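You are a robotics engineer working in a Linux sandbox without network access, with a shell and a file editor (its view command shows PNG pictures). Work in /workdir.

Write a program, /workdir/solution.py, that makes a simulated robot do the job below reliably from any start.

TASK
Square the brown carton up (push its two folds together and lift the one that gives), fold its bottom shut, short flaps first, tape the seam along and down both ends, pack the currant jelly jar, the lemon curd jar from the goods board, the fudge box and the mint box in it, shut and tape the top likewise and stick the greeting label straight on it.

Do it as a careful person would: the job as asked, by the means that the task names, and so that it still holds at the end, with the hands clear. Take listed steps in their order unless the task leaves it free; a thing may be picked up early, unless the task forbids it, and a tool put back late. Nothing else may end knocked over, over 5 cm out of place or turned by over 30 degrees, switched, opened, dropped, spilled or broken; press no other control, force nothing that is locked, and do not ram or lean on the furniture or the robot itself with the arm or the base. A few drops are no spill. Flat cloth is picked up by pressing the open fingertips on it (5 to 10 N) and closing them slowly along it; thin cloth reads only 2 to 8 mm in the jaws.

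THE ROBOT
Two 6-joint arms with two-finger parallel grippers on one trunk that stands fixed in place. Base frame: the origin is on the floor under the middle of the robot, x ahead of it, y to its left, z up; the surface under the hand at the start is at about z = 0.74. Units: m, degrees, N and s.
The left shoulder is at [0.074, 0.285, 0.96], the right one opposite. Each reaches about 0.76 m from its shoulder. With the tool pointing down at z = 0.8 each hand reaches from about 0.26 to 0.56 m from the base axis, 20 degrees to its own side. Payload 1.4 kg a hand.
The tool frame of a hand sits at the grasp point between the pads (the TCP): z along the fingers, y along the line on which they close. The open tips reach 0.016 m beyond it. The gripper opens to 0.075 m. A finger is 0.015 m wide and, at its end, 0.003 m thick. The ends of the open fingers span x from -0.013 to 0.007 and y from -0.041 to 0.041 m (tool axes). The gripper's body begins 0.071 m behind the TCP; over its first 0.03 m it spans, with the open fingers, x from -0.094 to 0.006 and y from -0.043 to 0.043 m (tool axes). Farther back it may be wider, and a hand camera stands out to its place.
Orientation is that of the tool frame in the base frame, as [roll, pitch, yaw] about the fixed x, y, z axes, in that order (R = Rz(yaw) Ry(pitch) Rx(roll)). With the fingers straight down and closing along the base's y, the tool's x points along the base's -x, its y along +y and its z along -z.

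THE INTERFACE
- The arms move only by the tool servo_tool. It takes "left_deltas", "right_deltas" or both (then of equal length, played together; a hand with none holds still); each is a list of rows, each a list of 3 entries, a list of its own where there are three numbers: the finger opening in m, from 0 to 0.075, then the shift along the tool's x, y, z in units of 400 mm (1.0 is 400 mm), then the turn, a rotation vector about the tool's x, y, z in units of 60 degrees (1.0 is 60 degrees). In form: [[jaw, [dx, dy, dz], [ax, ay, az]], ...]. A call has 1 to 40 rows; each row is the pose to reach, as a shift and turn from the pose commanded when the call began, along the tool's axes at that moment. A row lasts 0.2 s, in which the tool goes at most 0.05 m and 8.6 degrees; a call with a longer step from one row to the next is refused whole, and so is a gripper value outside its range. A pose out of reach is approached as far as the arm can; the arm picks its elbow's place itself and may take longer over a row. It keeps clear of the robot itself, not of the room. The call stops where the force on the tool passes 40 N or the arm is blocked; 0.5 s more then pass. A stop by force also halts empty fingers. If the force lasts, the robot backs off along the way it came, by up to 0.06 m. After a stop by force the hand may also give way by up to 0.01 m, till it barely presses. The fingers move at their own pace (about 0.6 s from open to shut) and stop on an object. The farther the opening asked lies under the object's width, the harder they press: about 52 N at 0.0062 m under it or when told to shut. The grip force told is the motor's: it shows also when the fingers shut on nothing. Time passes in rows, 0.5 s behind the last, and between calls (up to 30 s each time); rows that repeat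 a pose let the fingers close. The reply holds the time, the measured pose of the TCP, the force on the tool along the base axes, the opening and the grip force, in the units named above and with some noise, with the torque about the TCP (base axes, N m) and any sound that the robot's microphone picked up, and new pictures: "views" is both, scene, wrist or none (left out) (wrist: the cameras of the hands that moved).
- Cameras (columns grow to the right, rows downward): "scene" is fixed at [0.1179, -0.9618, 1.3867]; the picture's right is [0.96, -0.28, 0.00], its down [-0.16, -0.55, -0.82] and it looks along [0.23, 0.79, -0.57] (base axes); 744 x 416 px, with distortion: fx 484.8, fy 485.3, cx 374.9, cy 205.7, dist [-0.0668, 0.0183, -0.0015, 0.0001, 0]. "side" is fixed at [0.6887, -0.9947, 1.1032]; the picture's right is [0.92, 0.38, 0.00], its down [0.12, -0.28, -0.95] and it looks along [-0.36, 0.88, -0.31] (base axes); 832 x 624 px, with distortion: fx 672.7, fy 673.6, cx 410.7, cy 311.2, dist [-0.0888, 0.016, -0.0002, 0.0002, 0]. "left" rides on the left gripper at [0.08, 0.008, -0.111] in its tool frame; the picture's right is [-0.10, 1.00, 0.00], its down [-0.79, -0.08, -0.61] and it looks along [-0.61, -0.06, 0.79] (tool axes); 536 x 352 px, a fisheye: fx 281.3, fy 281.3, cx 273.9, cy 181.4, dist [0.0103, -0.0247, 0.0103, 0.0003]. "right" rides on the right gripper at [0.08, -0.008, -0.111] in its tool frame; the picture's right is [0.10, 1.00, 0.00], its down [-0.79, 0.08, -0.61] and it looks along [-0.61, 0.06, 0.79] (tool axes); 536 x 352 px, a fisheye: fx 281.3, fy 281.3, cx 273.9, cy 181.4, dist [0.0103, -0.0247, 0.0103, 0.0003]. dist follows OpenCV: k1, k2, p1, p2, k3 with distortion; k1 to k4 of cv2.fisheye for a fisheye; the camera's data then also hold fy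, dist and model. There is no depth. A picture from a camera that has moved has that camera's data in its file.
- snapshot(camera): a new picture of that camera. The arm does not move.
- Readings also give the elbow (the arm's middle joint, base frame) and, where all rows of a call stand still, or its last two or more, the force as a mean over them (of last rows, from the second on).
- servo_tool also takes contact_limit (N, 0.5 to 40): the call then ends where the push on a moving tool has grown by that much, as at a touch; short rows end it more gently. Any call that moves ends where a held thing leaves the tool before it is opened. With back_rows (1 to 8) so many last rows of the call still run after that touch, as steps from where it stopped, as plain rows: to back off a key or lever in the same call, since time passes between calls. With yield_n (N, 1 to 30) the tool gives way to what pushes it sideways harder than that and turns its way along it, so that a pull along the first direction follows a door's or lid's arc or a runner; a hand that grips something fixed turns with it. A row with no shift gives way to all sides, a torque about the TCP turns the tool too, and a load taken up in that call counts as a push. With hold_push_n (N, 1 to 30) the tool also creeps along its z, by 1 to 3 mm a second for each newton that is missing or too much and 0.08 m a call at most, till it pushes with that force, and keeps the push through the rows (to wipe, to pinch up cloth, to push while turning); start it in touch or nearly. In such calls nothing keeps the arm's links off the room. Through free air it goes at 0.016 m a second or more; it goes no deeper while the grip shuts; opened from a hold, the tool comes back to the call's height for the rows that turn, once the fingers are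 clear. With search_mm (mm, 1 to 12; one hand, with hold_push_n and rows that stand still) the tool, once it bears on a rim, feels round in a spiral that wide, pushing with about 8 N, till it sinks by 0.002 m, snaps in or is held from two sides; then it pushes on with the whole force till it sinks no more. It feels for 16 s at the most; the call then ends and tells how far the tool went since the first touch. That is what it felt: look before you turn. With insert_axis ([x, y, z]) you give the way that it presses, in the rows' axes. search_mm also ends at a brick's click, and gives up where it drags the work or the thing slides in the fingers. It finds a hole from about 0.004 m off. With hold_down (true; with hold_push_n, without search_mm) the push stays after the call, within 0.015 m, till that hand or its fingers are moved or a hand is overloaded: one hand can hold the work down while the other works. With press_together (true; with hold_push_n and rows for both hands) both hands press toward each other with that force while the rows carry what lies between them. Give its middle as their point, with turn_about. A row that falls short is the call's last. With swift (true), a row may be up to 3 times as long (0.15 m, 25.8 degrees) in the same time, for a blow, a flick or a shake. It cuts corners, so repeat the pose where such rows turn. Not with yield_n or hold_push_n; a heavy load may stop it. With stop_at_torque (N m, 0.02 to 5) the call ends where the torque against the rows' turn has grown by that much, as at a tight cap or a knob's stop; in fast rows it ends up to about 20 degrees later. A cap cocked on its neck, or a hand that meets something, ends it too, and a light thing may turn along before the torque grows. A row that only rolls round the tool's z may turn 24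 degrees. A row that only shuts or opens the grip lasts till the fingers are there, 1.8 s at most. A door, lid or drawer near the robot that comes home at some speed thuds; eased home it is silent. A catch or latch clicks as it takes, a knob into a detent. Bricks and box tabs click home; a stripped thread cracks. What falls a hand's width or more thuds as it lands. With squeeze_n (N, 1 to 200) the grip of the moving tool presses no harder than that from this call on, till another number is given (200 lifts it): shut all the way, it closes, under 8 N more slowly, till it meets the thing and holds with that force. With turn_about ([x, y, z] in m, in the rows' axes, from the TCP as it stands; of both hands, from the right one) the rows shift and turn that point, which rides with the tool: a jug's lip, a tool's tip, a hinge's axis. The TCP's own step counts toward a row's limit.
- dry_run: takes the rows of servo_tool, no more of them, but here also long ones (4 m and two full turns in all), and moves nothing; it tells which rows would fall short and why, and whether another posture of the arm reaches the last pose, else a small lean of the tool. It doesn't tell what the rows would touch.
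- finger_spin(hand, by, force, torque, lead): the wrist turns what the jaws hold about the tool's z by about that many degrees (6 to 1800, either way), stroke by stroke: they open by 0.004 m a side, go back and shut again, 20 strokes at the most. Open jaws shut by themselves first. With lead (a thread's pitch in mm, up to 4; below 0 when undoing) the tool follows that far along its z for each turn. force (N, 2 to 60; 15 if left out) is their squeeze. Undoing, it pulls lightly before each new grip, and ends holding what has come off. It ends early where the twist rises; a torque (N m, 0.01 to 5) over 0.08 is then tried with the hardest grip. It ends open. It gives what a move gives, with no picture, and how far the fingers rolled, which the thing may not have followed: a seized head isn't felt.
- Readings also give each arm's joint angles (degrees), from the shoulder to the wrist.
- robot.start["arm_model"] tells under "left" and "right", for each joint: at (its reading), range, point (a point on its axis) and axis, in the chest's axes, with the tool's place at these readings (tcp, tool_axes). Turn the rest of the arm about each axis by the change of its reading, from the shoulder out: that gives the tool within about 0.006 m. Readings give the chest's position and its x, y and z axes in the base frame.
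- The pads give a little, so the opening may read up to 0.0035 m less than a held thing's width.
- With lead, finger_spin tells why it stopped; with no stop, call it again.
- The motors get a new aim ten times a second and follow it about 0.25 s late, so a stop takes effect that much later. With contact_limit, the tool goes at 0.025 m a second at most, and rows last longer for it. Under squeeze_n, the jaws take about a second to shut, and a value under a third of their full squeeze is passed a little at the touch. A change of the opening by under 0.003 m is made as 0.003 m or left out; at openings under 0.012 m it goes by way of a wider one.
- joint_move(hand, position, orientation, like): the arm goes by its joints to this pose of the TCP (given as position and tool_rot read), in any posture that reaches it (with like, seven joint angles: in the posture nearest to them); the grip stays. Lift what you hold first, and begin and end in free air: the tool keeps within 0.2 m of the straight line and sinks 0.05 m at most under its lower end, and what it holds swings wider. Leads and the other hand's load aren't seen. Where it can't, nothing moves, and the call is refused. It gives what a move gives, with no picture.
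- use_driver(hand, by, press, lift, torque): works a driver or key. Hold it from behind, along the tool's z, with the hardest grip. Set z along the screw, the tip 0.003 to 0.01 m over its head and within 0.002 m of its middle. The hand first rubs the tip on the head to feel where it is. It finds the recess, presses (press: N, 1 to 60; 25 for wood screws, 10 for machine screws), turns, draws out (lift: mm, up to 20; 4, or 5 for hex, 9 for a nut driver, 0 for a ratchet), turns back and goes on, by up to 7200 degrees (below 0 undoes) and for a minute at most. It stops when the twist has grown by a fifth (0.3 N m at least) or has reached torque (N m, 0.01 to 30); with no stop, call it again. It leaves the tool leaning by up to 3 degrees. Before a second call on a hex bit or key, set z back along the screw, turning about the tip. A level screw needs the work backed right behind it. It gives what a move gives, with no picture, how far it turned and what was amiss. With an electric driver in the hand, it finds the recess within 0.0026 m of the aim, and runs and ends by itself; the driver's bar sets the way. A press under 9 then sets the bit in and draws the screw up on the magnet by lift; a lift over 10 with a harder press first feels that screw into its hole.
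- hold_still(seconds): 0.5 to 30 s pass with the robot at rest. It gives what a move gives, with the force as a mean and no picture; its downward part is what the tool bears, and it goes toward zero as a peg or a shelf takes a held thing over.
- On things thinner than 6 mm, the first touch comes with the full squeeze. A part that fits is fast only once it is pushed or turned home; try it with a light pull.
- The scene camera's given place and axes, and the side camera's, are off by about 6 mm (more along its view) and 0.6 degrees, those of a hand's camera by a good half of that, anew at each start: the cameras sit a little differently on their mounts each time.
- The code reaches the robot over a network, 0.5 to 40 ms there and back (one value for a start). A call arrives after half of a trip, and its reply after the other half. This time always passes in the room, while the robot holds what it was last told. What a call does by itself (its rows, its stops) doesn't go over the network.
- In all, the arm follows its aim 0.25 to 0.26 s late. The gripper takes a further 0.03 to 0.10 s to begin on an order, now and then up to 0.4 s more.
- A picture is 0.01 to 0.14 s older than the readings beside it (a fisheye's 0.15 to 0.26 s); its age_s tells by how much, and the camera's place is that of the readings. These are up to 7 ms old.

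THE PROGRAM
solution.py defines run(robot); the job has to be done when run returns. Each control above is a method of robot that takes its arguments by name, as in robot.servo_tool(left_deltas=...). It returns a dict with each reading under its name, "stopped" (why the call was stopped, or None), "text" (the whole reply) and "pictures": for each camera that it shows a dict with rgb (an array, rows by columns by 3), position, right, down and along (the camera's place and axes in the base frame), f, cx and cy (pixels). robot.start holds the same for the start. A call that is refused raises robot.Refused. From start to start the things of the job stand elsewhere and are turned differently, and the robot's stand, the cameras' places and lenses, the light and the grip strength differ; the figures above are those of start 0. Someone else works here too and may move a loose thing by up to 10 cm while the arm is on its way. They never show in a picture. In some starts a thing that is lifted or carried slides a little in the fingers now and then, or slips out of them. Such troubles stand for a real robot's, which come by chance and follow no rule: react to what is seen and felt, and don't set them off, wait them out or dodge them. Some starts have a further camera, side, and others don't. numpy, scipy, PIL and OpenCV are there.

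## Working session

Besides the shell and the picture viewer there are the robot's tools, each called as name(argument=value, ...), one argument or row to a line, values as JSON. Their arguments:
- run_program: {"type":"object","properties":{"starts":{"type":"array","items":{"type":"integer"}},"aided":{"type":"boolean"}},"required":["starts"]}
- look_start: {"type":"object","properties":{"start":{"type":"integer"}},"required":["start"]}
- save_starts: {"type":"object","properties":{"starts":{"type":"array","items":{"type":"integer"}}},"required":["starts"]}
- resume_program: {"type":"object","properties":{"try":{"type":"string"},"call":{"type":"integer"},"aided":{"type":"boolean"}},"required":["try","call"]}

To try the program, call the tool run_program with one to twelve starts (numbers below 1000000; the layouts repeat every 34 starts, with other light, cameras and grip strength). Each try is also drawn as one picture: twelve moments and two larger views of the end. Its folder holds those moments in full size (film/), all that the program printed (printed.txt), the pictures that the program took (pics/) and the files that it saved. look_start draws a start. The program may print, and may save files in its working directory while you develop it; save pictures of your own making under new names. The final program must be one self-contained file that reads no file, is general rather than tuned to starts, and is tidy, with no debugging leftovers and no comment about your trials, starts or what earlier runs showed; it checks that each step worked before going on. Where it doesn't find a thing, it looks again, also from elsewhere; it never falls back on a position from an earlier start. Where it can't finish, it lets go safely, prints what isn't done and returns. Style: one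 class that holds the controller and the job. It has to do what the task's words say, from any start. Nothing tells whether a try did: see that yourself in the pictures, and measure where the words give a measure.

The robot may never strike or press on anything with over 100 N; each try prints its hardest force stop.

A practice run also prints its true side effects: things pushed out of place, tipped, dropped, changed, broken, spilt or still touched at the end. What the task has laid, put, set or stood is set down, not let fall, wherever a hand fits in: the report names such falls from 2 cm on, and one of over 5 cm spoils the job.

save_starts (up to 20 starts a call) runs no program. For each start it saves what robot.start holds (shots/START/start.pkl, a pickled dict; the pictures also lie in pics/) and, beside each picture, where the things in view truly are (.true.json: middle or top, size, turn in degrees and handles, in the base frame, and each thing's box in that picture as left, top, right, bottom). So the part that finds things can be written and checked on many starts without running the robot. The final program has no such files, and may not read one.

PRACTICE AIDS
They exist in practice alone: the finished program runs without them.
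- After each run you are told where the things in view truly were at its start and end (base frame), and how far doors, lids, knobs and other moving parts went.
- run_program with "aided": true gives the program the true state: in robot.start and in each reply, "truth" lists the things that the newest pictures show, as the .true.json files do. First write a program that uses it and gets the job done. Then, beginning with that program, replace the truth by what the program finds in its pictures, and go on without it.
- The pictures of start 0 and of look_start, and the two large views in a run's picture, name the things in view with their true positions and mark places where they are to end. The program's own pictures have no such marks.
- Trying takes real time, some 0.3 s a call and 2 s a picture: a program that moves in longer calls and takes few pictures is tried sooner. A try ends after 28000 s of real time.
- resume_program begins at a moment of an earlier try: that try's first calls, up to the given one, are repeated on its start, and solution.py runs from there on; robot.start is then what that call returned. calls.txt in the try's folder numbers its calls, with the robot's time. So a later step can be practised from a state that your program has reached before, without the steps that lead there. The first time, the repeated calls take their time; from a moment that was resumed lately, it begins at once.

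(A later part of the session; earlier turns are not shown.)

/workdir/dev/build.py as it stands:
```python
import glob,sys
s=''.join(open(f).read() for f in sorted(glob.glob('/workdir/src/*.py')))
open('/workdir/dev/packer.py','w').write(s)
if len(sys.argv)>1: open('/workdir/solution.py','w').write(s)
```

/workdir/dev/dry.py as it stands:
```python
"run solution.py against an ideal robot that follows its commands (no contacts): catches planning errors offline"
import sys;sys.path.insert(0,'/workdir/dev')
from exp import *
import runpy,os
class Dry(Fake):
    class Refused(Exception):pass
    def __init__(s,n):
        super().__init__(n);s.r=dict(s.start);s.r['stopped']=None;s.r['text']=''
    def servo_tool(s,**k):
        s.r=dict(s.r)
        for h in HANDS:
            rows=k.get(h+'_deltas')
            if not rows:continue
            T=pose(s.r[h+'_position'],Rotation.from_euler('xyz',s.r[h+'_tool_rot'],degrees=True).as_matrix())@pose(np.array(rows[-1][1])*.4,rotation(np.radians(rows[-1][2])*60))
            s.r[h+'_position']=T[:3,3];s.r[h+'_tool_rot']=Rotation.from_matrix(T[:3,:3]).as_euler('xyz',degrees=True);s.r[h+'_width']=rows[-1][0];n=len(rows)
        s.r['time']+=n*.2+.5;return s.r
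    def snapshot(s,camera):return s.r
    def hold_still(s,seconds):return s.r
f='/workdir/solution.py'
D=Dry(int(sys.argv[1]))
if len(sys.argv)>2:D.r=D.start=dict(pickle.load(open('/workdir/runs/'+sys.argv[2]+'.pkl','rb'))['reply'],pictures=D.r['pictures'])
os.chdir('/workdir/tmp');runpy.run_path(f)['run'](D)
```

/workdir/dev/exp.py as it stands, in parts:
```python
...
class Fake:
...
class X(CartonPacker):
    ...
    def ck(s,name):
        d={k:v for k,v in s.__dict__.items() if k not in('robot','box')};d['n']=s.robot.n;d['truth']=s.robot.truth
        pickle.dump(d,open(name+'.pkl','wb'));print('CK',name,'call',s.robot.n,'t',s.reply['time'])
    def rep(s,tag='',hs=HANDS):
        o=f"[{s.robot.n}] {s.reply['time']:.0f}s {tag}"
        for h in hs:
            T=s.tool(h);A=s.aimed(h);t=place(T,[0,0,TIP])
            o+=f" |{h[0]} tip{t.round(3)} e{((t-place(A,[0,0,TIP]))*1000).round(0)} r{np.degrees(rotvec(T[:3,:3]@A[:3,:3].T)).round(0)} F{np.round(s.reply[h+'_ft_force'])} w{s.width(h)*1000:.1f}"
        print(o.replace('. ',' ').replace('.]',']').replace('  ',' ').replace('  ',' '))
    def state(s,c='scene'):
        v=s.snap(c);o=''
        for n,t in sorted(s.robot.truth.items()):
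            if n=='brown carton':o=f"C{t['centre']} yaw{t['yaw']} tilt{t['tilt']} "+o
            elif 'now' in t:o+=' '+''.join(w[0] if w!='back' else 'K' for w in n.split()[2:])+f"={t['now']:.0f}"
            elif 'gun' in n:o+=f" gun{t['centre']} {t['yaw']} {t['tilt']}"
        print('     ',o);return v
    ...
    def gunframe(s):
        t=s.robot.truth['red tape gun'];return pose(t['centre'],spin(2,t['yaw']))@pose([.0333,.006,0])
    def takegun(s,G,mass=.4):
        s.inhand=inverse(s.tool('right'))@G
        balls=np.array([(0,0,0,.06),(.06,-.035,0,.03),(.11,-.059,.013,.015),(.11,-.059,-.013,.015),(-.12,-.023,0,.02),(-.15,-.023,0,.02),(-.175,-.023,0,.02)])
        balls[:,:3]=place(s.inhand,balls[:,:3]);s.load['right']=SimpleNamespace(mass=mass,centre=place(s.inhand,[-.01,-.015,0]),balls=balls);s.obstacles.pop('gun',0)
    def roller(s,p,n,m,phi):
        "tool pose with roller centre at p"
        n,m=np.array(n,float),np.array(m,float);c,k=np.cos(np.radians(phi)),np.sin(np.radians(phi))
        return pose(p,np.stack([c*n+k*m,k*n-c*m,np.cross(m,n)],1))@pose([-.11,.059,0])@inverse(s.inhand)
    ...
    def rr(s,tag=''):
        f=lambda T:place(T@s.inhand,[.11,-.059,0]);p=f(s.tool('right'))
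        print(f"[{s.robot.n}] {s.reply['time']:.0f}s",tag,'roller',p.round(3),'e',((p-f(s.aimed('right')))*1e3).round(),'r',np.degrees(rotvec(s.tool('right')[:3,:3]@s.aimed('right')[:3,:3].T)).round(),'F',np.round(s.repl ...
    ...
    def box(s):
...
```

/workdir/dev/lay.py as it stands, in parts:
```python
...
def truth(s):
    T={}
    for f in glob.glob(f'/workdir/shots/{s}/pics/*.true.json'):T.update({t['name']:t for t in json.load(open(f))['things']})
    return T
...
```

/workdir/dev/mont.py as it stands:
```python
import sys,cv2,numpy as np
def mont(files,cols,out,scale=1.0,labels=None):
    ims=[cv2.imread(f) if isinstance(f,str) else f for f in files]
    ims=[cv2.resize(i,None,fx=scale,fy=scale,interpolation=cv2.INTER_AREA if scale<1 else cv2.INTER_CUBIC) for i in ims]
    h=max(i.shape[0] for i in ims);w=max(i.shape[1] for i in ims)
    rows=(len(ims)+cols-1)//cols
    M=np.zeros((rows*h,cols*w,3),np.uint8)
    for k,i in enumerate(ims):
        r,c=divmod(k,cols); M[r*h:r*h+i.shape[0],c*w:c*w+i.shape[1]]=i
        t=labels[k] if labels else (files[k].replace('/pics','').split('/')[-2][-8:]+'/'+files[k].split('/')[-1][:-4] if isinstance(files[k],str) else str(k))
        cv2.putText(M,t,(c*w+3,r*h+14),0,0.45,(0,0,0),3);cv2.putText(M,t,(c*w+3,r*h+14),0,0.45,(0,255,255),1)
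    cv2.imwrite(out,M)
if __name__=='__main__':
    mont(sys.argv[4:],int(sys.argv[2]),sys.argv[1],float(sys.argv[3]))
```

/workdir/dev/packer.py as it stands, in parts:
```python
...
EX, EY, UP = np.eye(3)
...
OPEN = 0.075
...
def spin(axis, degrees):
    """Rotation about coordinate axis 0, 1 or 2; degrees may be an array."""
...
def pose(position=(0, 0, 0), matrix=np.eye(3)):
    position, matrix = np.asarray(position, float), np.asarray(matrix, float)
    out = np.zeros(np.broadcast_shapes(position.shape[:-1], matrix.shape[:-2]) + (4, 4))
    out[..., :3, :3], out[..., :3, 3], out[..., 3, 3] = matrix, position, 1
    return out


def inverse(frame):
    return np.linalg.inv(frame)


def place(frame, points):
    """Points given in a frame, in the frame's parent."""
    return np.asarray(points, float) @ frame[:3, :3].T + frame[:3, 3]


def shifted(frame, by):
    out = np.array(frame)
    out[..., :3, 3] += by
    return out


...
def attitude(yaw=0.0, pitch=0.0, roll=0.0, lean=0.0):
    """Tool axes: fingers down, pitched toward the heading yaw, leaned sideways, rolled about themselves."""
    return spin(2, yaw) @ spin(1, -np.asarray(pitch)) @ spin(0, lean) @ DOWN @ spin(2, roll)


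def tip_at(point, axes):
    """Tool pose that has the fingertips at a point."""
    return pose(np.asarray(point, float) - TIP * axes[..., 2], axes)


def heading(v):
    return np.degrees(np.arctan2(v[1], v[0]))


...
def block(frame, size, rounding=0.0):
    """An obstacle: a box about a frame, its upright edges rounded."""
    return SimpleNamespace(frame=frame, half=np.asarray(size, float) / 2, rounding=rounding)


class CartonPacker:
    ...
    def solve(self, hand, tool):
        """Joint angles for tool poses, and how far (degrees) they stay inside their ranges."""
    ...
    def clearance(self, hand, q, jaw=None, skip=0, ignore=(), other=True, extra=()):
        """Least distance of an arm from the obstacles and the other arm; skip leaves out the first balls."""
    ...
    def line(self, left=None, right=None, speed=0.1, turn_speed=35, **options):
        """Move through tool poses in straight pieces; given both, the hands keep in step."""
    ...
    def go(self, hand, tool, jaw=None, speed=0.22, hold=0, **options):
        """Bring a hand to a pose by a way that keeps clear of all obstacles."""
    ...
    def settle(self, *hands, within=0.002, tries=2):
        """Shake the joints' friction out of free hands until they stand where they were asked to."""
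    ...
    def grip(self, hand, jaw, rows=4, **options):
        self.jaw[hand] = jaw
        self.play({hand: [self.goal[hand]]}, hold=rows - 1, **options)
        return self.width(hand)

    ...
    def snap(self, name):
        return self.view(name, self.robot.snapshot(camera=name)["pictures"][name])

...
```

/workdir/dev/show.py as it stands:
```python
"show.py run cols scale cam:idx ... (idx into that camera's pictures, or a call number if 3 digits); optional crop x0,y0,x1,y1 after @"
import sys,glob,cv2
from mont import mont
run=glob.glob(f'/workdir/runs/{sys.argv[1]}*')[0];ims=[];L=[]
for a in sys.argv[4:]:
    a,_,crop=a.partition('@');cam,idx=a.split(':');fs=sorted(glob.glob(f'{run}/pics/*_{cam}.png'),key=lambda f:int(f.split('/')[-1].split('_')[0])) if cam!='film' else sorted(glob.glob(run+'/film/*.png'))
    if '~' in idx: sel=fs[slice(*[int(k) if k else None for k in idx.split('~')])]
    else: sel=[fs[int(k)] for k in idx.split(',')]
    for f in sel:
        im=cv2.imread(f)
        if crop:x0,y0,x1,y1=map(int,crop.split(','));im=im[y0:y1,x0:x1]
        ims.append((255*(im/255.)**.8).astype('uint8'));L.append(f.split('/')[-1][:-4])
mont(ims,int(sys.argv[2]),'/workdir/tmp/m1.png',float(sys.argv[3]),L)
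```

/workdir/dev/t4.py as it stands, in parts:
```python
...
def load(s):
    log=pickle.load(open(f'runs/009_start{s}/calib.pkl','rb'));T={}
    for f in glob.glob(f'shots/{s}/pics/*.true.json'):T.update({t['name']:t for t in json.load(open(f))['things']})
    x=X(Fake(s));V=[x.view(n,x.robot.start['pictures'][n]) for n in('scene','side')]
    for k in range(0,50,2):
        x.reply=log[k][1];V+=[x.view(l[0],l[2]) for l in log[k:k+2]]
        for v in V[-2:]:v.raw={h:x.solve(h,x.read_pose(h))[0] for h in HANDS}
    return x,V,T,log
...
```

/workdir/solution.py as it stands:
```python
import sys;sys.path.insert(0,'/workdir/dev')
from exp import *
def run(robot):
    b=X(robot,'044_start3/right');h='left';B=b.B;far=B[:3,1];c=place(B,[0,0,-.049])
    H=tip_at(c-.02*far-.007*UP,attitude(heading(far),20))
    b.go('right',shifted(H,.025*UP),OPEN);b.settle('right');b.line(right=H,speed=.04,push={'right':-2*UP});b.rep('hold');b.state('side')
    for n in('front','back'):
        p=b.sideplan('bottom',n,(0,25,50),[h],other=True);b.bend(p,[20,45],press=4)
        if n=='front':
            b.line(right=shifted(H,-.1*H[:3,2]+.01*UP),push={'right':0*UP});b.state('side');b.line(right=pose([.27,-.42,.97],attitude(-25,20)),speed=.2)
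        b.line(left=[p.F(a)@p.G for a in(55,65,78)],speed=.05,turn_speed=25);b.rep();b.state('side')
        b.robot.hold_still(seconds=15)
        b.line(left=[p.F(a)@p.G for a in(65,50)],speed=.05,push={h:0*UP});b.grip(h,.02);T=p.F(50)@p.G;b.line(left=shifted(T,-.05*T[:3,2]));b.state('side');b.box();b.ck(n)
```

resume_program(
  try="044_start3",
  call=88,
  aided=true,
)

```text
start 3: the program ran to its end; ended at 248 s after 36 calls; force stops 0; side effects: none; picture: runs/048_start3/film.png
truly, at the start (base frame, m): brown carton middle [0.469, -0.156, 0.742], turned -86.0 degrees; currant jelly jar middle [0.5, 0.061, 0.784], turned 170.0 degrees; brown carton inside top [0.425, -0.159, 0.818], turned -86.0 degrees; lemon curd jar middle [0.411, 0.077, 0.784], turned 170.0 degrees; fudge box middle [0.516, 0.155, 0.769], turned 170.0 degrees; mint box middle [0.427, 0.17, 0.769], turned 170.0 degrees; greeting label middle [0.71, 0.081, 0.815], turned -79.0 degrees; brown carton left bottom flap middle [0.382, -0.132, 0.748], turned to 0.0 degrees (shut 90.0, open 0.0); brown carton front bottom flap middle [0.38, -0.162, 0.742], turned to 0.0 degrees (shut 90.0, open 0.0); brown carton left wall middle [0.467, -0.126, 0.748], turned to 2.0 degrees (shut 90.0, open 0.0); brown carton back bottom flap middle [0.391, -0.312, 0.751], turned to 0.0 degrees (shut 90.0, open 0.0); brown carton right bottom flap middle [0.397, -0.341, 0.744], turned to -0.0 degrees (shut 90.0, open 0.0); brown carton left top flap middle [0.552, -0.12, 0.748], turned to 0.0 degrees (shut 90.0, open 0.0); goods board middle [0.463, 0.115, 0.744], turned 170.0 degrees; brown carton back wall middle [0.479, -0.305, 0.751], turned to 178.0 degrees (shut 90.0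, open 0.0); brown carton front top flap middle [0.558, -0.15, 0.742], turned to 0.0 degrees (shut 90.0, open 0.0)
truly, at the end (base frame, m): brown carton middle [0.511, -0.152, 0.866], turned 110.0 degrees; currant jelly jar middle [0.5, 0.061, 0.784], turned 170.0 degrees; brown carton inside top [0.44, -0.179, 0.911], turned 110.0 degrees; lemon curd jar middle [0.411, 0.077, 0.784], turned 170.0 degrees; fudge box middle [0.516, 0.155, 0.769], turned 170.0 degrees; mint box middle [0.427, 0.17, 0.769], turned 170.0 degrees; greeting label middle [0.71, 0.081, 0.815], turned -79.0 degrees; brown carton right bottom flap middle [0.414, -0.113, 0.915], turned to 87.7 degrees (shut 90.0, open 0.0); brown carton right wall middle [0.402, -0.077, 0.866], turned to 88.6 degrees (shut 90.0, open 0.0); brown carton back bottom flap middle [0.391, -0.193, 0.944], turned to 44.6 degrees (shut 90.0, open 0.0); brown carton front bottom flap middle [0.488, -0.161, 0.946], turned to 41.0 degrees (shut 90.0, open 0.0); brown carton back wall middle [0.366, -0.202, 0.866], turned to 91.4 degrees (shut 90.0, open 0.0); brown carton right top flap middle [0.402, -0.077, 0.781], turned to -0.0 degrees (shut 90.0, open 0.0); brown carton left bottom flap middle [0.464, -0.241, 0.915], turned to 87.5 degrees (shut 90.0, open 0.0); brown carton back top flap middle [0.366, -0.202, 0.778], turned to 0.3 degrees (shut 90.0, open 0.0); brown carton front top flap middle [0.511, -0.152, 0.778], turned to 1.3 degrees (shut 90.0, open 0.0)
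truly, parts that move: brown carton left bottom flap turns from 90 (shut) to 0 (open) degrees: 0 at the start, 0 to 99.2 on the way, 87.5 at the end; brown carton front bottom flap turns from 90 (shut) to 0 (open) degrees: 0 at the start, -1.4 to 78.2 on the way, 41 at the end; brown carton left wall turns from 90 (shut) to 0 (open) degrees: 2 at the start, 2 to 89.8 on the way, 88.6 at the end; brown carton back bottom flap turns from 90 (shut) to 0 (open) degrees: 0 at the start, -0.8 to 77 on the way, 44.6 at the end; brown carton right bottom flap turns from 90 (shut) to 0 (open) degrees: -0 at the start, -0 to 98.6 on the way, 87.7 at the end; brown carton left top flap turns from 90 (shut) to 0 (open) degrees: 0 at the start, 0 to 0 on the way, 0 at the end; brown carton back wall turns from 90 (shut) to 0 (open) degrees: 178 at the start, 90.2 to 178 on the way, 91.4 at the end; brown carton front top flap turns from 90 (shut) to 0 (open) degrees: 0 at the start, 0 to 1.7 on the way, 1.3 at the end
[90] 180s hold |l tip[0.299 0.151 0.97 ] e[-1 1 -0] r[0 0 0] F[ 1 -0 -0] w0.0 |r tip[ 0.413 -0.187 0.908] e[-0 -1 -0] r[-0 0 0] F[ 0 -0 4] w75.0
      C[0.505, -0.156, 0.866] yaw110.0 tilt90  Kbf=-1 Ktf=1 Kw=93 fbf=-1 ftf=1 lbf=99 lw=87 rbf=98 rw=87
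side front left [ 1.    70.    -1.     0.045] 41.0 18.0
[96] 189s 20 |l tip[ 0.463 -0.083 0.962] e[0 0 3] r[-0 1 0] F[ 5 -3 5] w2.6
      C[0.506, -0.156, 0.866] yaw110.0 tilt90  Kbf=-1 Ktf=1 Kw=93 fbf=19 ftf=1 lbf=99 lw=87 rbf=98 rw=87
[98] 191s 45 |l tip[ 0.447 -0.089 0.953] e[-0 0 4] r[-0 1 0] F[-0 1 8] w2.6
      C[0.506, -0.155, 0.866] yaw110.0 tilt90  Kbf=-1 Ktf=1 Kw=92 fbf=44 ftf=1 lbf=99 lw=88 rbf=99 rw=88
      C[0.506, -0.155, 0.866] yaw110.0 tilt90  Kbf=-1 Kw=92 fbf=44 ftf=1 lbf=88 lw=88 rbf=84 rtf=-0 rw=88
[103] 197s |l tip[ 0.435 -0.094 0.929] e[-1 -0 3] r[-0 -0 -0] F[0 0 7] w2.6 |r tip[ 0.274 -0.423 0.955] e[-1 -1 -1] r[ 0 -0 -0] F[ 2 -1 0] w75.0
      C[0.507, -0.154, 0.866] yaw110.0 tilt90  Kbf=-1 Ktf=0 Kw=93 fbf=78 ftf=2 lbf=89 rbf=88 rtf=-0 rw=87
      C[0.509, -0.156, 0.866] yaw110.0 tilt90  Kbf=-1 Ktf=0 Kw=93 fbf=45 ftf=2 lbf=89 rbf=84 rtf=-0 rw=87
box [ 0.435 -0.179  0.866] x [-0.34  0.94 -0.  ] z [ 0. -0. -1.] shear 2.6 res 0.0011
CK front call 109 t 216.6
side back left [-1.    80.     1.     0.045] 38.0 24.0
[114] 224s 20 |l tip[ 0.348 -0.119 0.961] e[-1 -0 1] r[ 0 -1 -1] F[-2 1 6] w2.8
      C[0.51, -0.155, 0.867] yaw109.0 tilt90  Kbf=18 Ktf=0 Kw=91 fbf=41 lbf=87 lw=89 rbf=85 rtf=-0 rw=89
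[116] 227s 45 |l tip[ 0.363 -0.114 0.951] e[-1 -1 2] r[ 0 -2 -1] F[-3 1 5] w2.8
      C[0.509, -0.152, 0.867] yaw109.0 tilt90  Kbf=43 Ktf=0 Kw=90 fbf=41 lbf=86 lw=90 rbf=86 rtf=-0 rw=90
[118] 229s |l tip[ 0.375 -0.11 0.928] e[-0 -1 2] r[ 0 -1 0] F[-3 2 6] w2.8 |r tip[ 0.273 -0.423 0.954] e[-1 -0 -2] r[ 0 0 -0] F[ 2 -0 0] w75.0
      C[0.511, -0.152, 0.867] yaw110.0 tilt90  Kbf=77 Ktf=0 Kw=91 fbf=41 ftf=1 lbf=89 rbf=89 rtf=-0 rw=89
      C[0.511, -0.152, 0.866] yaw110.0 tilt90  Kbf=45 Ktf=0 Kw=91 fbf=41 ftf=1 lbf=88 rbf=88 rtf=-0 rw=89
box [ 0.439 -0.177  0.866] x [-0.35  0.94  0.  ] z [ 0.  0. -1.] shear 1.4 res 0.0007
CK back call 124 t 248.4
```

```bash
cd /workdir
cat runs/019_start3/solution.py; cat dev/t9.py; cd dev; rm -f ../tmp/m1.png; python3 show.py 020 2 1.3 side:-2~@330,200,832,560; ls ../runs/020*/pics | tail -20
```

```text
import sys;sys.path.insert(0,'/workdir/dev')
from exp import *
def run(robot):
    b=X(robot);b.cheat(3)
    G=pose(np.r_[b.hub[:2],.772],spin(2,-3))
    A=attitude(0,35)
    T=G@pose([-.085,-.02,0],A)
    b.go('right',shifted(T,[-.03,0,.1]),.06,hold=2);b.snap('right');print([t for n,t in b.robot.truth.items() if 'gun' in n or 'tape' in n])
    b.snap('side');print([t for n,t in b.robot.truth.items() if 'gun' in n or 'tape' in n])
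    b.ck('above')
    b.line(right=T,hold=1);b.settle('right');b.rep('at',['right']);b.snap('right')
    b.grip('right',0);b.rep('grip',['right']);b.ck('grip')
    b.line(right=shifted(T,[0,0,.08]),hold=3);b.rep('up',['right']);b.state('right');b.state('side');b.snap('scene')
    print(b.robot.hold_still(seconds=3)['text']);b.state('right')
import sys;sys.path.insert(0,'/workdir/dev')
from exp import *
b=X(Fake(3))
def grip(pitch,flip,yaw=0):
    R=attitude(yaw,pitch,180*flip);return inverse(pose([-.085,-.02,0],R))
for pitch,yaw in((35,0),(35,30),(35,-30),(55,0)):
    b.inhand=grip(pitch,0,yaw)
    print('pitch',pitch,yaw)
    zt=.88
    for psi in range(90,300,20):
        m=spin(2,psi)[:,0];o=f'{psi:4d}'
        for cx in(.38,.5):
          c=np.array([cx,-.17,zt]);r=.013
          T=[b.roller(c-(.105+r)*m-.05*UP,-UP,m,-10),b.roller(c+r*UP,-UP,m,-30),b.roller(c+(.105+r)*m-.055*UP,-UP,m,-50),b.roller(c+(.115+r)*m-.055*UP,-UP,m,-30)]
          q,mg=b.solve('right',np.array(T));cl=b.clearance('right',q,other=False)
          o+=f' mg{mg.round()} cl{(cl*1e3).round()} q{np.degrees(q[np.argmin(mg)]).round()}'
        print(o.replace('. ',' ').replace('.]',']').replace('  ',' ').replace('  ',' ')) if yaw==0 and pitch==35 else 0
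015_side.json
015_side.png
016_right.json
016_right.png
018_side.json
018_side.png
020_side.json
020_side.png
023_side.json
023_side.png
025_side.json
025_side.png
026_right.json
026_right.png
027_scene.json
027_scene.png
```

View /workdir/tmp/m1.png

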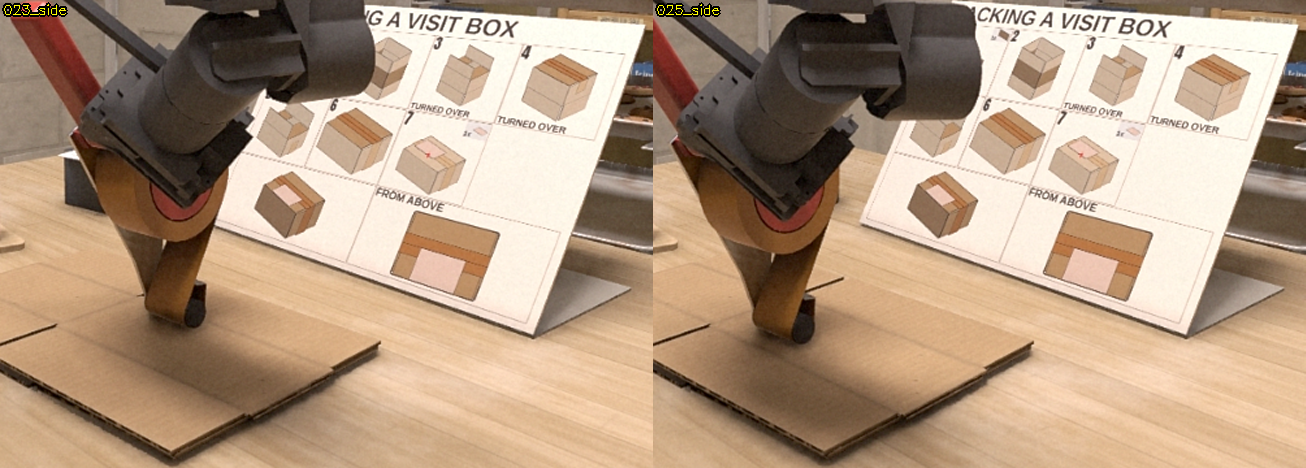

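```bash
cd /workdir/dev; rm -f ../tmp/m1.png; python3 show.py 019 2 1.25 right:1,2 side:-1@430,230,832,560 scene:-1@380,200,744,416; ls ../runs/019*/pics
```

```text
000_left.json
000_left.png
000_right.json
000_right.png
000_scene.json
000_scene.png
000_side.json
000_side.png
002_right.json
002_right.png
003_side.json
003_side.png
006_right.json
006_right.png
009_right.json
009_right.png
010_side.json
010_side.png
011_scene.json
011_scene.png
013_right.json
013_right.png
```

View /workdir/tmp/m1.png

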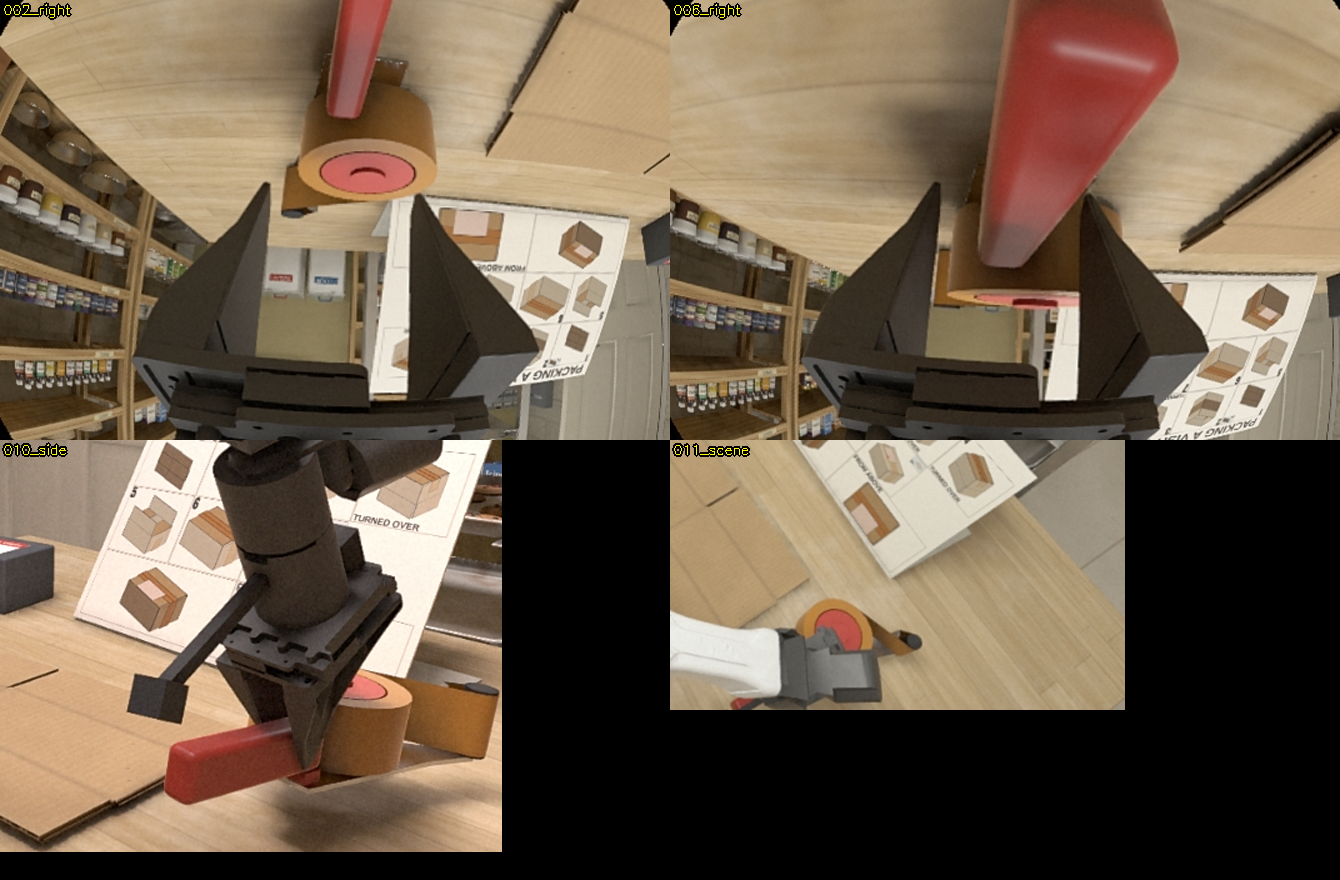

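```bash
cd /workdir; cat > dev/t9.py <<'E'
from exp import *
b=X(Fake(3))
for flip,pitch in((1,15),(1,0),(1,-20),(0,45),(0,20),(0,-15)):
    b.inhand=inverse(pose([-.085,-.02,0],attitude(0,pitch,180*flip)))
    print('flip',flip,'pitch',pitch)
    for zt in(.92,.846):
      for cx,cy in((.38,-.2),(.44,-.2),(.44,-.05),(.5,-.2)):
        o=f'{zt} {cx} {cy}:'
        for psi in range(60,260,15):
          m=spin(2,psi)[:,0];c=np.array([cx,cy,zt]);r=.013
          T=[b.roller(c-(.108+r)*m-.05*UP,-UP,m,-15),b.roller(c-(.108+r)*m+.01*UP,-UP,m,-15),b.roller(c+r*UP,-UP,m,-30),b.roller(c+(.108+r)*m+.01*UP,-UP,m,-50),b.roller(c+(.108+r)*m-.055*UP,-UP,m,-50),b.roller(c+(.118+r)*m-.055*UP,-UP,m,-25)]
          q,mg=b.solve('right',np.array(T));v=min(mg.min(),b.clearance('right',q,other=False).min()*1e3)
          if v>0:o+=f' {psi}:{v:.0f}'
        print(o)
E
cd dev; python3 t9.py
```

```text
flip 1 pitch 15
0.92 0.38 -0.2: 90:3 105:8 120:15 135:14
0.92 0.44 -0.2: 90:8 105:16 120:25 135:23 150:0
0.92 0.44 -0.05: 105:10 120:20 135:24 150:28 165:18
0.92 0.5 -0.2: 90:13 105:23 120:35 135:26 150:13
0.846 0.38 -0.2: 90:3 105:8 120:3 135:3
0.846 0.44 -0.2: 75:1 90:8 105:16 120:25 135:13
0.846 0.44 -0.05: 105:10 120:20 135:14 150:12 165:0
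0.846 0.5 -0.2: 90:13 105:23 120:35 135:17
flip 1 pitch 0
0.92 0.38 -0.2: 75:2 90:10 105:18 120:14 135:2
0.92 0.44 -0.2: 75:8 90:17 105:27 120:26 135:11
0.92 0.44 -0.05: 90:10 105:20 120:31 135:32 150:22 165:8
0.92 0.5 -0.2: 75:13 90:24 105:35 120:31 135:16 150:4
0.846 0.38 -0.2: 105:8
0.846 0.44 -0.2: 75:8 90:13 105:16 120:6
0.846 0.44 -0.05: 90:10 105:20 120:24 135:13 150:3
0.846 0.5 -0.2: 75:13 90:24 105:20 120:9
flip 1 pitch -20
0.92 0.38 -0.2:
0.92 0.44 -0.2:
0.92 0.44 -0.05: 90:1 105:4 120:4 135:1
0.92 0.5 -0.2: 75:3 90:4 105:3
0.846 0.38 -0.2:
0.846 0.44 -0.2:
0.846 0.44 -0.05:
0.846 0.5 -0.2:
flip 0 pitch 45
0.92 0.38 -0.2:
0.92 0.44 -0.2:
0.92 0.44 -0.05:
0.92 0.5 -0.2:
0.846 0.38 -0.2:
0.846 0.44 -0.2:
0.846 0.44 -0.05:
0.846 0.5 -0.2:
flip 0 pitch 20
0.92 0.38 -0.2:
0.92 0.44 -0.2:
0.92 0.44 -0.05:
0.92 0.5 -0.2:
0.846 0.38 -0.2:
0.846 0.44 -0.2:
0.846 0.44 -0.05:
0.846 0.5 -0.2:
flip 0 pitch -15
0.92 0.38 -0.2:
0.92 0.44 -0.2:
0.92 0.44 -0.05:
0.92 0.5 -0.2:
0.846 0.38 -0.2:
0.846 0.44 -0.2:
0.846 0.44 -0.05:
0.846 0.5 -0.2:
```

```bash
cd /workdir; cat >> dev/exp.py <<'E'
    def pickgun(s,G,g):
        T=G@g;s.obstacles.pop('gun',0);up=shifted(T,-.06*T[:3,2]);s.obstacles['gun']=block(G@pose([-.03,-.02,0]),[.33,.12,.055])
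        s.go('right',up,.05);s.settle('right');s.line(right=T,speed=.06);s.settle('right');s.grip('right',0);s.takegun(G,.46);s.load['right'].mass=0;s.rep('gun',['right'])
        s.load['right'].mass=.46;s.line(right=shifted(T,.04*UP),speed=.05,hold=1)
    def putgun(s,G):
        T=G@inverse(s.inhand);s.go('right',shifted(T,.03*UP),speed=.15);s.line(right=shifted(T,.003*UP),speed=.03);s.load['right']=None;s.line(right=T,hold=2);s.grip('right',.05);s.line(right=shifted(T,-.06*T[:3,2]))
        s.obstacles['gun']=block(G@pose([-.03,-.02,0]),[.33,.12,.055])
E
cat > solution.py <<'E'
import sys;sys.path.insert(0,'/workdir/dev')
from exp import *
def run(robot):
    b=X(robot,'048_start3/back');B=b.B;m=B[:3,0];c=place(B,[0,0,-.0528])
    G=pose([.582,-.517,.769],spin(2,-5))
    b.pickgun(G,pose([-.085,-.02,0],attitude(0,35)));G=pose([.45,-.48,.769],spin(2,55));b.putgun(G);b.state('side')
    if 'red tape gun' in b.robot.truth and abs(b.robot.truth['red tape gun']['yaw']-55)<15:G=b.gunframe();G[2,3]=.769
    b.pickgun(G,pose([-.088,-.023,0],attitude(0,12,180)));b.state('side');b.ck('gun')
    R=attitude(heading(-m),45);H=tip_at(c+.04*m,R);print(b.solve('left',H)[1])
    b.go('left',shifted(H,.08*UP),OPEN);b.settle('left');b.line(left=shifted(H,.012*UP),speed=.04,push={'left':-9*UP});b.state('side')
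    b.jaw['left']=.04;b.line(left=shifted(H,.002*UP),speed=.02,hold=3,push={'left':-14*UP});b.rep('held',['left']);b.state('side');b.box();b.ck('held')
E
python3 dev/dry.py 3 048_start3/back 2>&1 | grep -v "^ " | cut -c1-170
```

```text
[130] 259s gun |r tip[ 0.503 -0.531 0.756] e[-1 -1 -1] r[ 0 0 -0] F[0 0 0] w0.0
[143] 283s gun |r tip[ 0.419 -0.563 0.754] e[-1 -0 -1] r[ 0 0 -0] F[0 0 0] w0.0
CK gun call 145 t 284.09999999999997
39.87073749058639
[151] 294s held |l tip[ 0.364 -0.066 0.813] e[ -61 74 -108] r[20 16 2] F[ 3 -2 -2] w40.0
box [ 0.439 -0.177  0.866] x [-0.35  0.94  0.  ] z [ 0.  0. -1.] shear 1.4 res 0.0007
CK held call 152 t 294.3999999999999
```

resume_program(
  try="048_start3",
  call=124,
  aided=true,
)

```text
start 3: the program ran to its end; ended at 286 s after 22 calls; force stops 0; side effects: visit carton back bottom is still touched; visit carton front bottom is still touched; visit gun is still touched; picture: runs/049_start3/film.png
truly, at the start (base frame, m): brown carton middle [0.469, -0.156, 0.742], turned -86.0 degrees; currant jelly jar middle [0.5, 0.061, 0.784], turned 170.0 degrees; brown carton inside top [0.425, -0.159, 0.818], turned -86.0 degrees; lemon curd jar middle [0.411, 0.077, 0.784], turned 170.0 degrees; fudge box middle [0.516, 0.155, 0.769], turned 170.0 degrees; mint box middle [0.427, 0.17, 0.769], turned 170.0 degrees; greeting label middle [0.71, 0.081, 0.815], turned -79.0 degrees; brown carton left bottom flap middle [0.382, -0.132, 0.748], turned to 0.0 degrees (shut 90.0, open 0.0); brown carton front bottom flap middle [0.38, -0.162, 0.742], turned to 0.0 degrees (shut 90.0, open 0.0); brown carton left wall middle [0.467, -0.126, 0.748], turned to 2.0 degrees (shut 90.0, open 0.0); brown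 carton back bottom flap middle [0.391, -0.312, 0.751], turned to 0.0 degrees (shut 90.0, open 0.0); brown carton right bottom flap middle [0.397, -0.341, 0.744], turned to -0.0 degrees (shut 90.0, open 0.0); brown carton left top flap middle [0.552, -0.12, 0.748], turned to 0.0 degrees (shut 90.0, open 0.0); goods board middle [0.463, 0.115, 0.744], turned 170.0 degrees; brown carton back wall middle [0.479, -0.305, 0.751], turned to 178.0 degrees (shut 90.0, open 0.0); brown carton front top flap middle [0.558, -0.15, 0.742], turned to 0.0 degrees (shut 90.0, open 0.0)
truly, at the end (base frame, m): brown carton middle [0.515, -0.159, 0.866], turned 110.0 degrees; currant jelly jar middle [0.5, 0.061, 0.784], turned 170.0 degrees; brown carton inside top [0.443, -0.185, 0.911], turned 110.0 degrees; lemon curd jar middle [0.411, 0.077, 0.784], turned 170.0 degrees; fudge box middle [0.516, 0.155, 0.769], turned 170.0 degrees; mint box middle [0.427, 0.17, 0.769], turned 170.0 degrees; greeting label middle [0.71, 0.081, 0.815], turned -79.0 degrees; brown carton right bottom flap middle [0.417, -0.119, 0.914], turned to 89.2 degrees (shut 90.0, open 0.0); brown carton front bottom flap middle [0.48, -0.171, 0.927], turned to 74.2 degrees (shut 90.0, open 0.0); brown carton back bottom flap middle [0.404, -0.195, 0.925], turned to 77.7 degrees (shut 90.0, open 0.0); red tape gun middle [0.433, -0.518, 0.796], turned 54.0 degrees; brown carton right wall middle [0.405, -0.083, 0.866], turned to 88.4 degrees (shut 90.0, open 0.0); brown carton back wall middle [0.369, -0.208, 0.866], turned to 91.6 degrees (shut 90.0, open 0.0); brown carton left bottom flap middle [0.467, -0.248, 0.914], turned to 89.1 degrees (shut 90.0, open 0.0); brown carton right top flap middle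 [0.405, -0.083, 0.781], turned to -0.0 degrees (shut 90.0, open 0.0); brown carton left wall middle [0.479, -0.284, 0.866], turned to 88.4 degrees (shut 90.0, open 0.0)
truly, parts that move: brown carton left bottom flap turns from 90 (shut) to 0 (open) degrees: 0 at the start, 0 to 99.2 on the way, 89.1 at the end; brown carton front bottom flap turns from 90 (shut) to 0 (open) degrees: 0 at the start, -1.4 to 80.2 on the way, 74.2 at the end; brown carton left wall turns from 90 (shut) to 0 (open) degrees: 2 at the start, 2 to 89.8 on the way, 88.4 at the end; brown carton back bottom flap turns from 90 (shut) to 0 (open) degrees: 0 at the start, -0.8 to 81.6 on the way, 77.7 at the end; brown carton right bottom flap turns from 90 (shut) to 0 (open) degrees: -0 at the start, -0 to 98.6 on the way, 89.2 at the end; brown carton left top flap turns from 90 (shut) to 0 (open) degrees: 0 at the start, 0 to 0 on the way, 0 at the end; brown carton back wall turns from 90 (shut) to 0 (open) degrees: 178 at the start, 90.2 to 178 on the way, 91.6 at the end; brown carton front top flap turns from 90 (shut) to 0 (open) degrees: 0 at the start, 0 to 1.7 on the way, 1.3 at the end
[127] 254s gun |r tip[ 0.504 -0.532 0.759] e[ 0 -1 2] r[-0 0 -0] F[-4 1 2] w21.8
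      C[0.511, -0.152, 0.866] yaw110.0 tilt90  Kbf=45 Ktf=0 Kw=91 fbf=41 lbf=88 rbf=88 rtf=-0 rw=89 gun[0.437, -0.51, 0.769] 54.0 0
[139] 277s gun |r tip[ 0.42 -0.562 0.755] e[-0 -0 0] r[-0 -0 -0] F[ 0 -0 -0] w21.8
      C[0.511, -0.152, 0.866] yaw110.0 tilt90  Kbf=45 Ktf=0 Kw=91 fbf=41 lbf=88 rbf=88 rtf=-0 rw=89 gun[0.438, -0.511, 0.807] 54.0 0
CK gun call 141 t 278.3
39.87073749058639
      C[0.511, -0.152, 0.866] yaw110.0 tilt90  Kbf=82 Kw=91 fbf=80 lbf=89 lw=89 rbf=89 rtf=-0 rw=89 gun[0.439, -0.511, 0.808] 54.0 0
   [145] stopped in row 6 (left hand): the arm was blocked (hand on something outside); the commanded pose is now the measured one []
[145] 286s held |l tip[ 0.428 -0.141 0.939] e[-1 -1 -0] r[ 0 -0 -0] F[-1 1 2] w40.4
      C[0.515, -0.159, 0.866] yaw110.0 tilt90  Kbf=78 Kw=92 fbf=74 lbf=89 lw=88 rbf=89 rtf=-0 rw=88 gun[0.433, -0.518, 0.796] 54.0 3
box [ 0.442 -0.183  0.866] x [-0.35  0.94  0.  ] z [-0.  0. -1.] shear 1.6 res 0.0011
CK held call 146 t 285.7
```

```bash
cd /workdir/dev; rm -f ../tmp/m1.png; python3 show.py 049 2 0.8 side:-4~
```

```text
(no output)
```

View /workdir/tmp/m1.png

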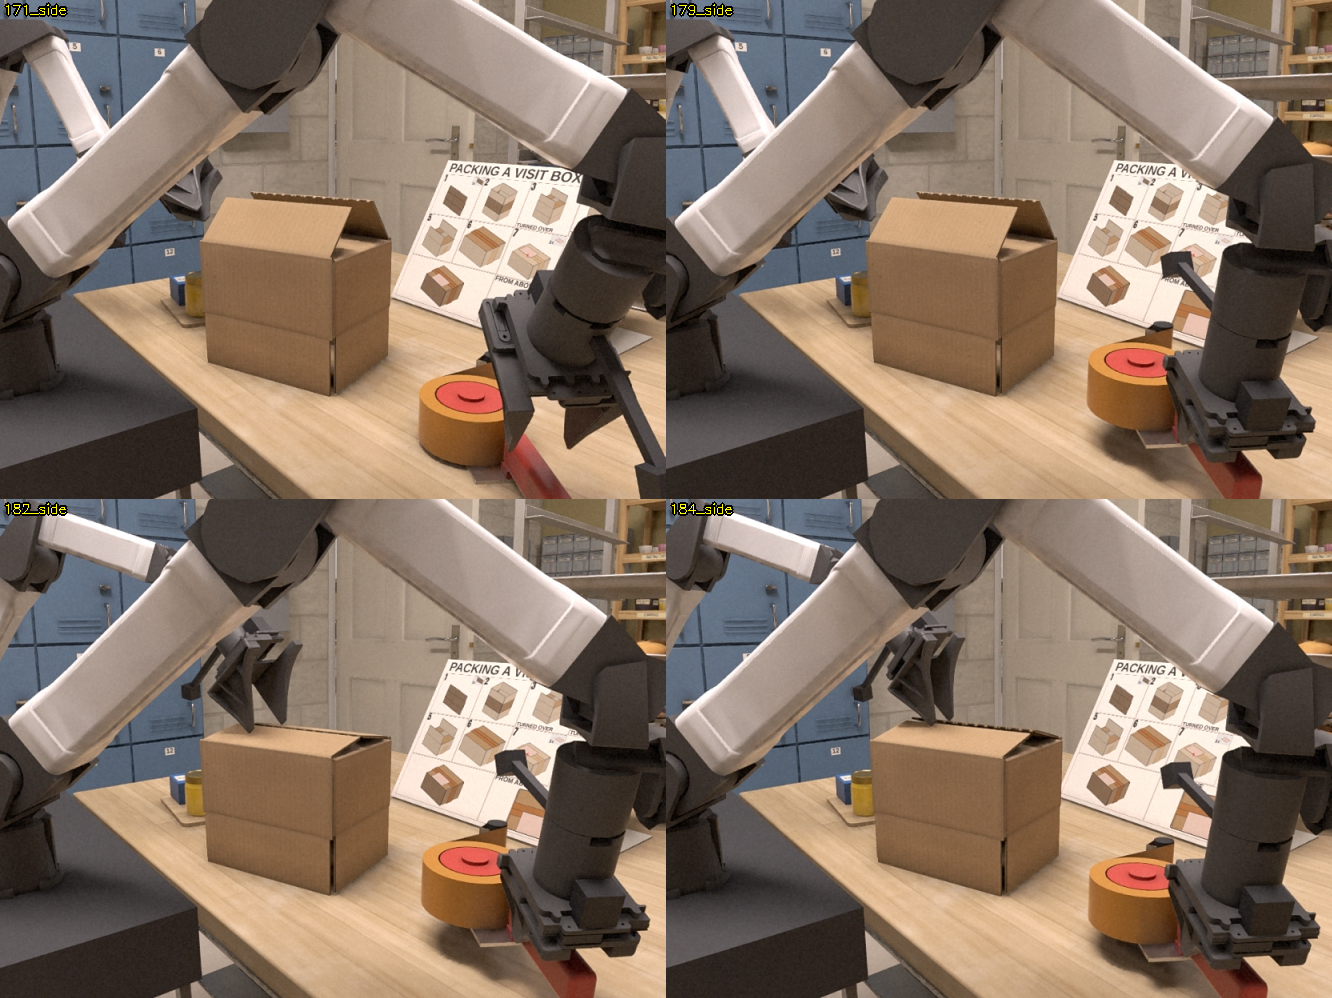

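```bash
cd /workdir
cat > solution.py <<'E'
import sys;sys.path.insert(0,'/workdir/dev')
from exp import *
def run(robot):
    b=X(robot,'049_start3/gun');B=b.B;m=B[:3,0];c=place(B,[0,0,-.0528]);r=.013
    R=attitude(heading(-m),40);H=tip_at(c+.05*m,R);print(b.solve('left',H)[1])
    b.go('left',shifted(H,.08*UP),OPEN);b.settle('left');b.line(left=shifted(H,.02*UP),speed=.04,push={'left':-5*UP})
    b.jaw['left']=.026;b.line(left=shifted(H,.002*UP),speed=.02,hold=3,push={'left':-9*UP});b.rep('held',['left']);b.state('side');b.box()
    B=b.B;m=B[:3,0];c=place(B,[0,0,-.0528]);e=c-.108*m
    P=lambda p,phi=-15:b.roller(p,-UP,m,phi);b.bearing['right']=place(b.inhand,[.11,-.059,0])
    b.go('right',P(e-(r+.02)*m-.04*UP));b.settle('right');b.rr('near');b.state('side');b.ck('near')
    b.line(right=P(e-r*m-.04*UP),speed=.02,hold=2,push={'right':[0*m,4*m]});b.rr('wall');b.state('side')
    b.line(right=P(e-r*m),speed=.02,push={'right':4*m+UP});b.rr('up');b.state('side')
    b.line(right=[P(e+r*(-np.cos(a)*m+np.sin(a)*UP)) for a in np.radians([30,60,90])],speed=.02,push={'right':[3*m-3*UP,2*m-5*UP]});b.rr('corner');b.state('side')
    b.line(right=P(e+r*UP+.07*m),speed=.03,push={'right':2*m-6*UP});b.rr('top');b.state('side');b.snap('right');b.snap('scene');b.ck('top')
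E
python3 dev/dry.py 3 049_start3/gun 2>&1 | grep -v "^ " | cut -c1-170
```

```text
33.56108613412515
[146] 289s held |l tip[ 0.388 -0.09 0.856] e[-33 40 -65] r[11 9 1] F[ 2 -1 -1] w26.0
box [ 0.439 -0.177  0.866] x [-0.35  0.94  0.  ] z [-0.  0. -1.] shear 1.4 res 0.0007
[150] 299s near roller [ 0.501 -0.313  0.883] e [14. -4.  4.] r [-1. -2.  0.] F [ 1.  0. -7.] w 0.0
CK near call 151 t 299.49999999999994
[152] 301s wall roller [ 0.464 -0.245  0.866] e [-17.  45. -13.] r [5. 3. 4.] F [ 1.  0. -7.] w 0.0
[154] 304s up roller [ 0.477 -0.245  0.923] e [-4. 46.  4.] r [5. 1. 5.] F [ 1.  0. -7.] w 0.0
[156] 306s corner roller [ 0.433 -0.253  0.888] e [-43.  26. -44.] r [ 3. 10.  1.] F [ 1.  0. -7.] w 0.0
[158] 308s top roller [ 0.399 -0.197  0.875] e [-52.  16. -57.] r [ 2. 12.  1.] F [ 1.  0. -7.] w 0.0
CK top call 161 t 308.4999999999999
```

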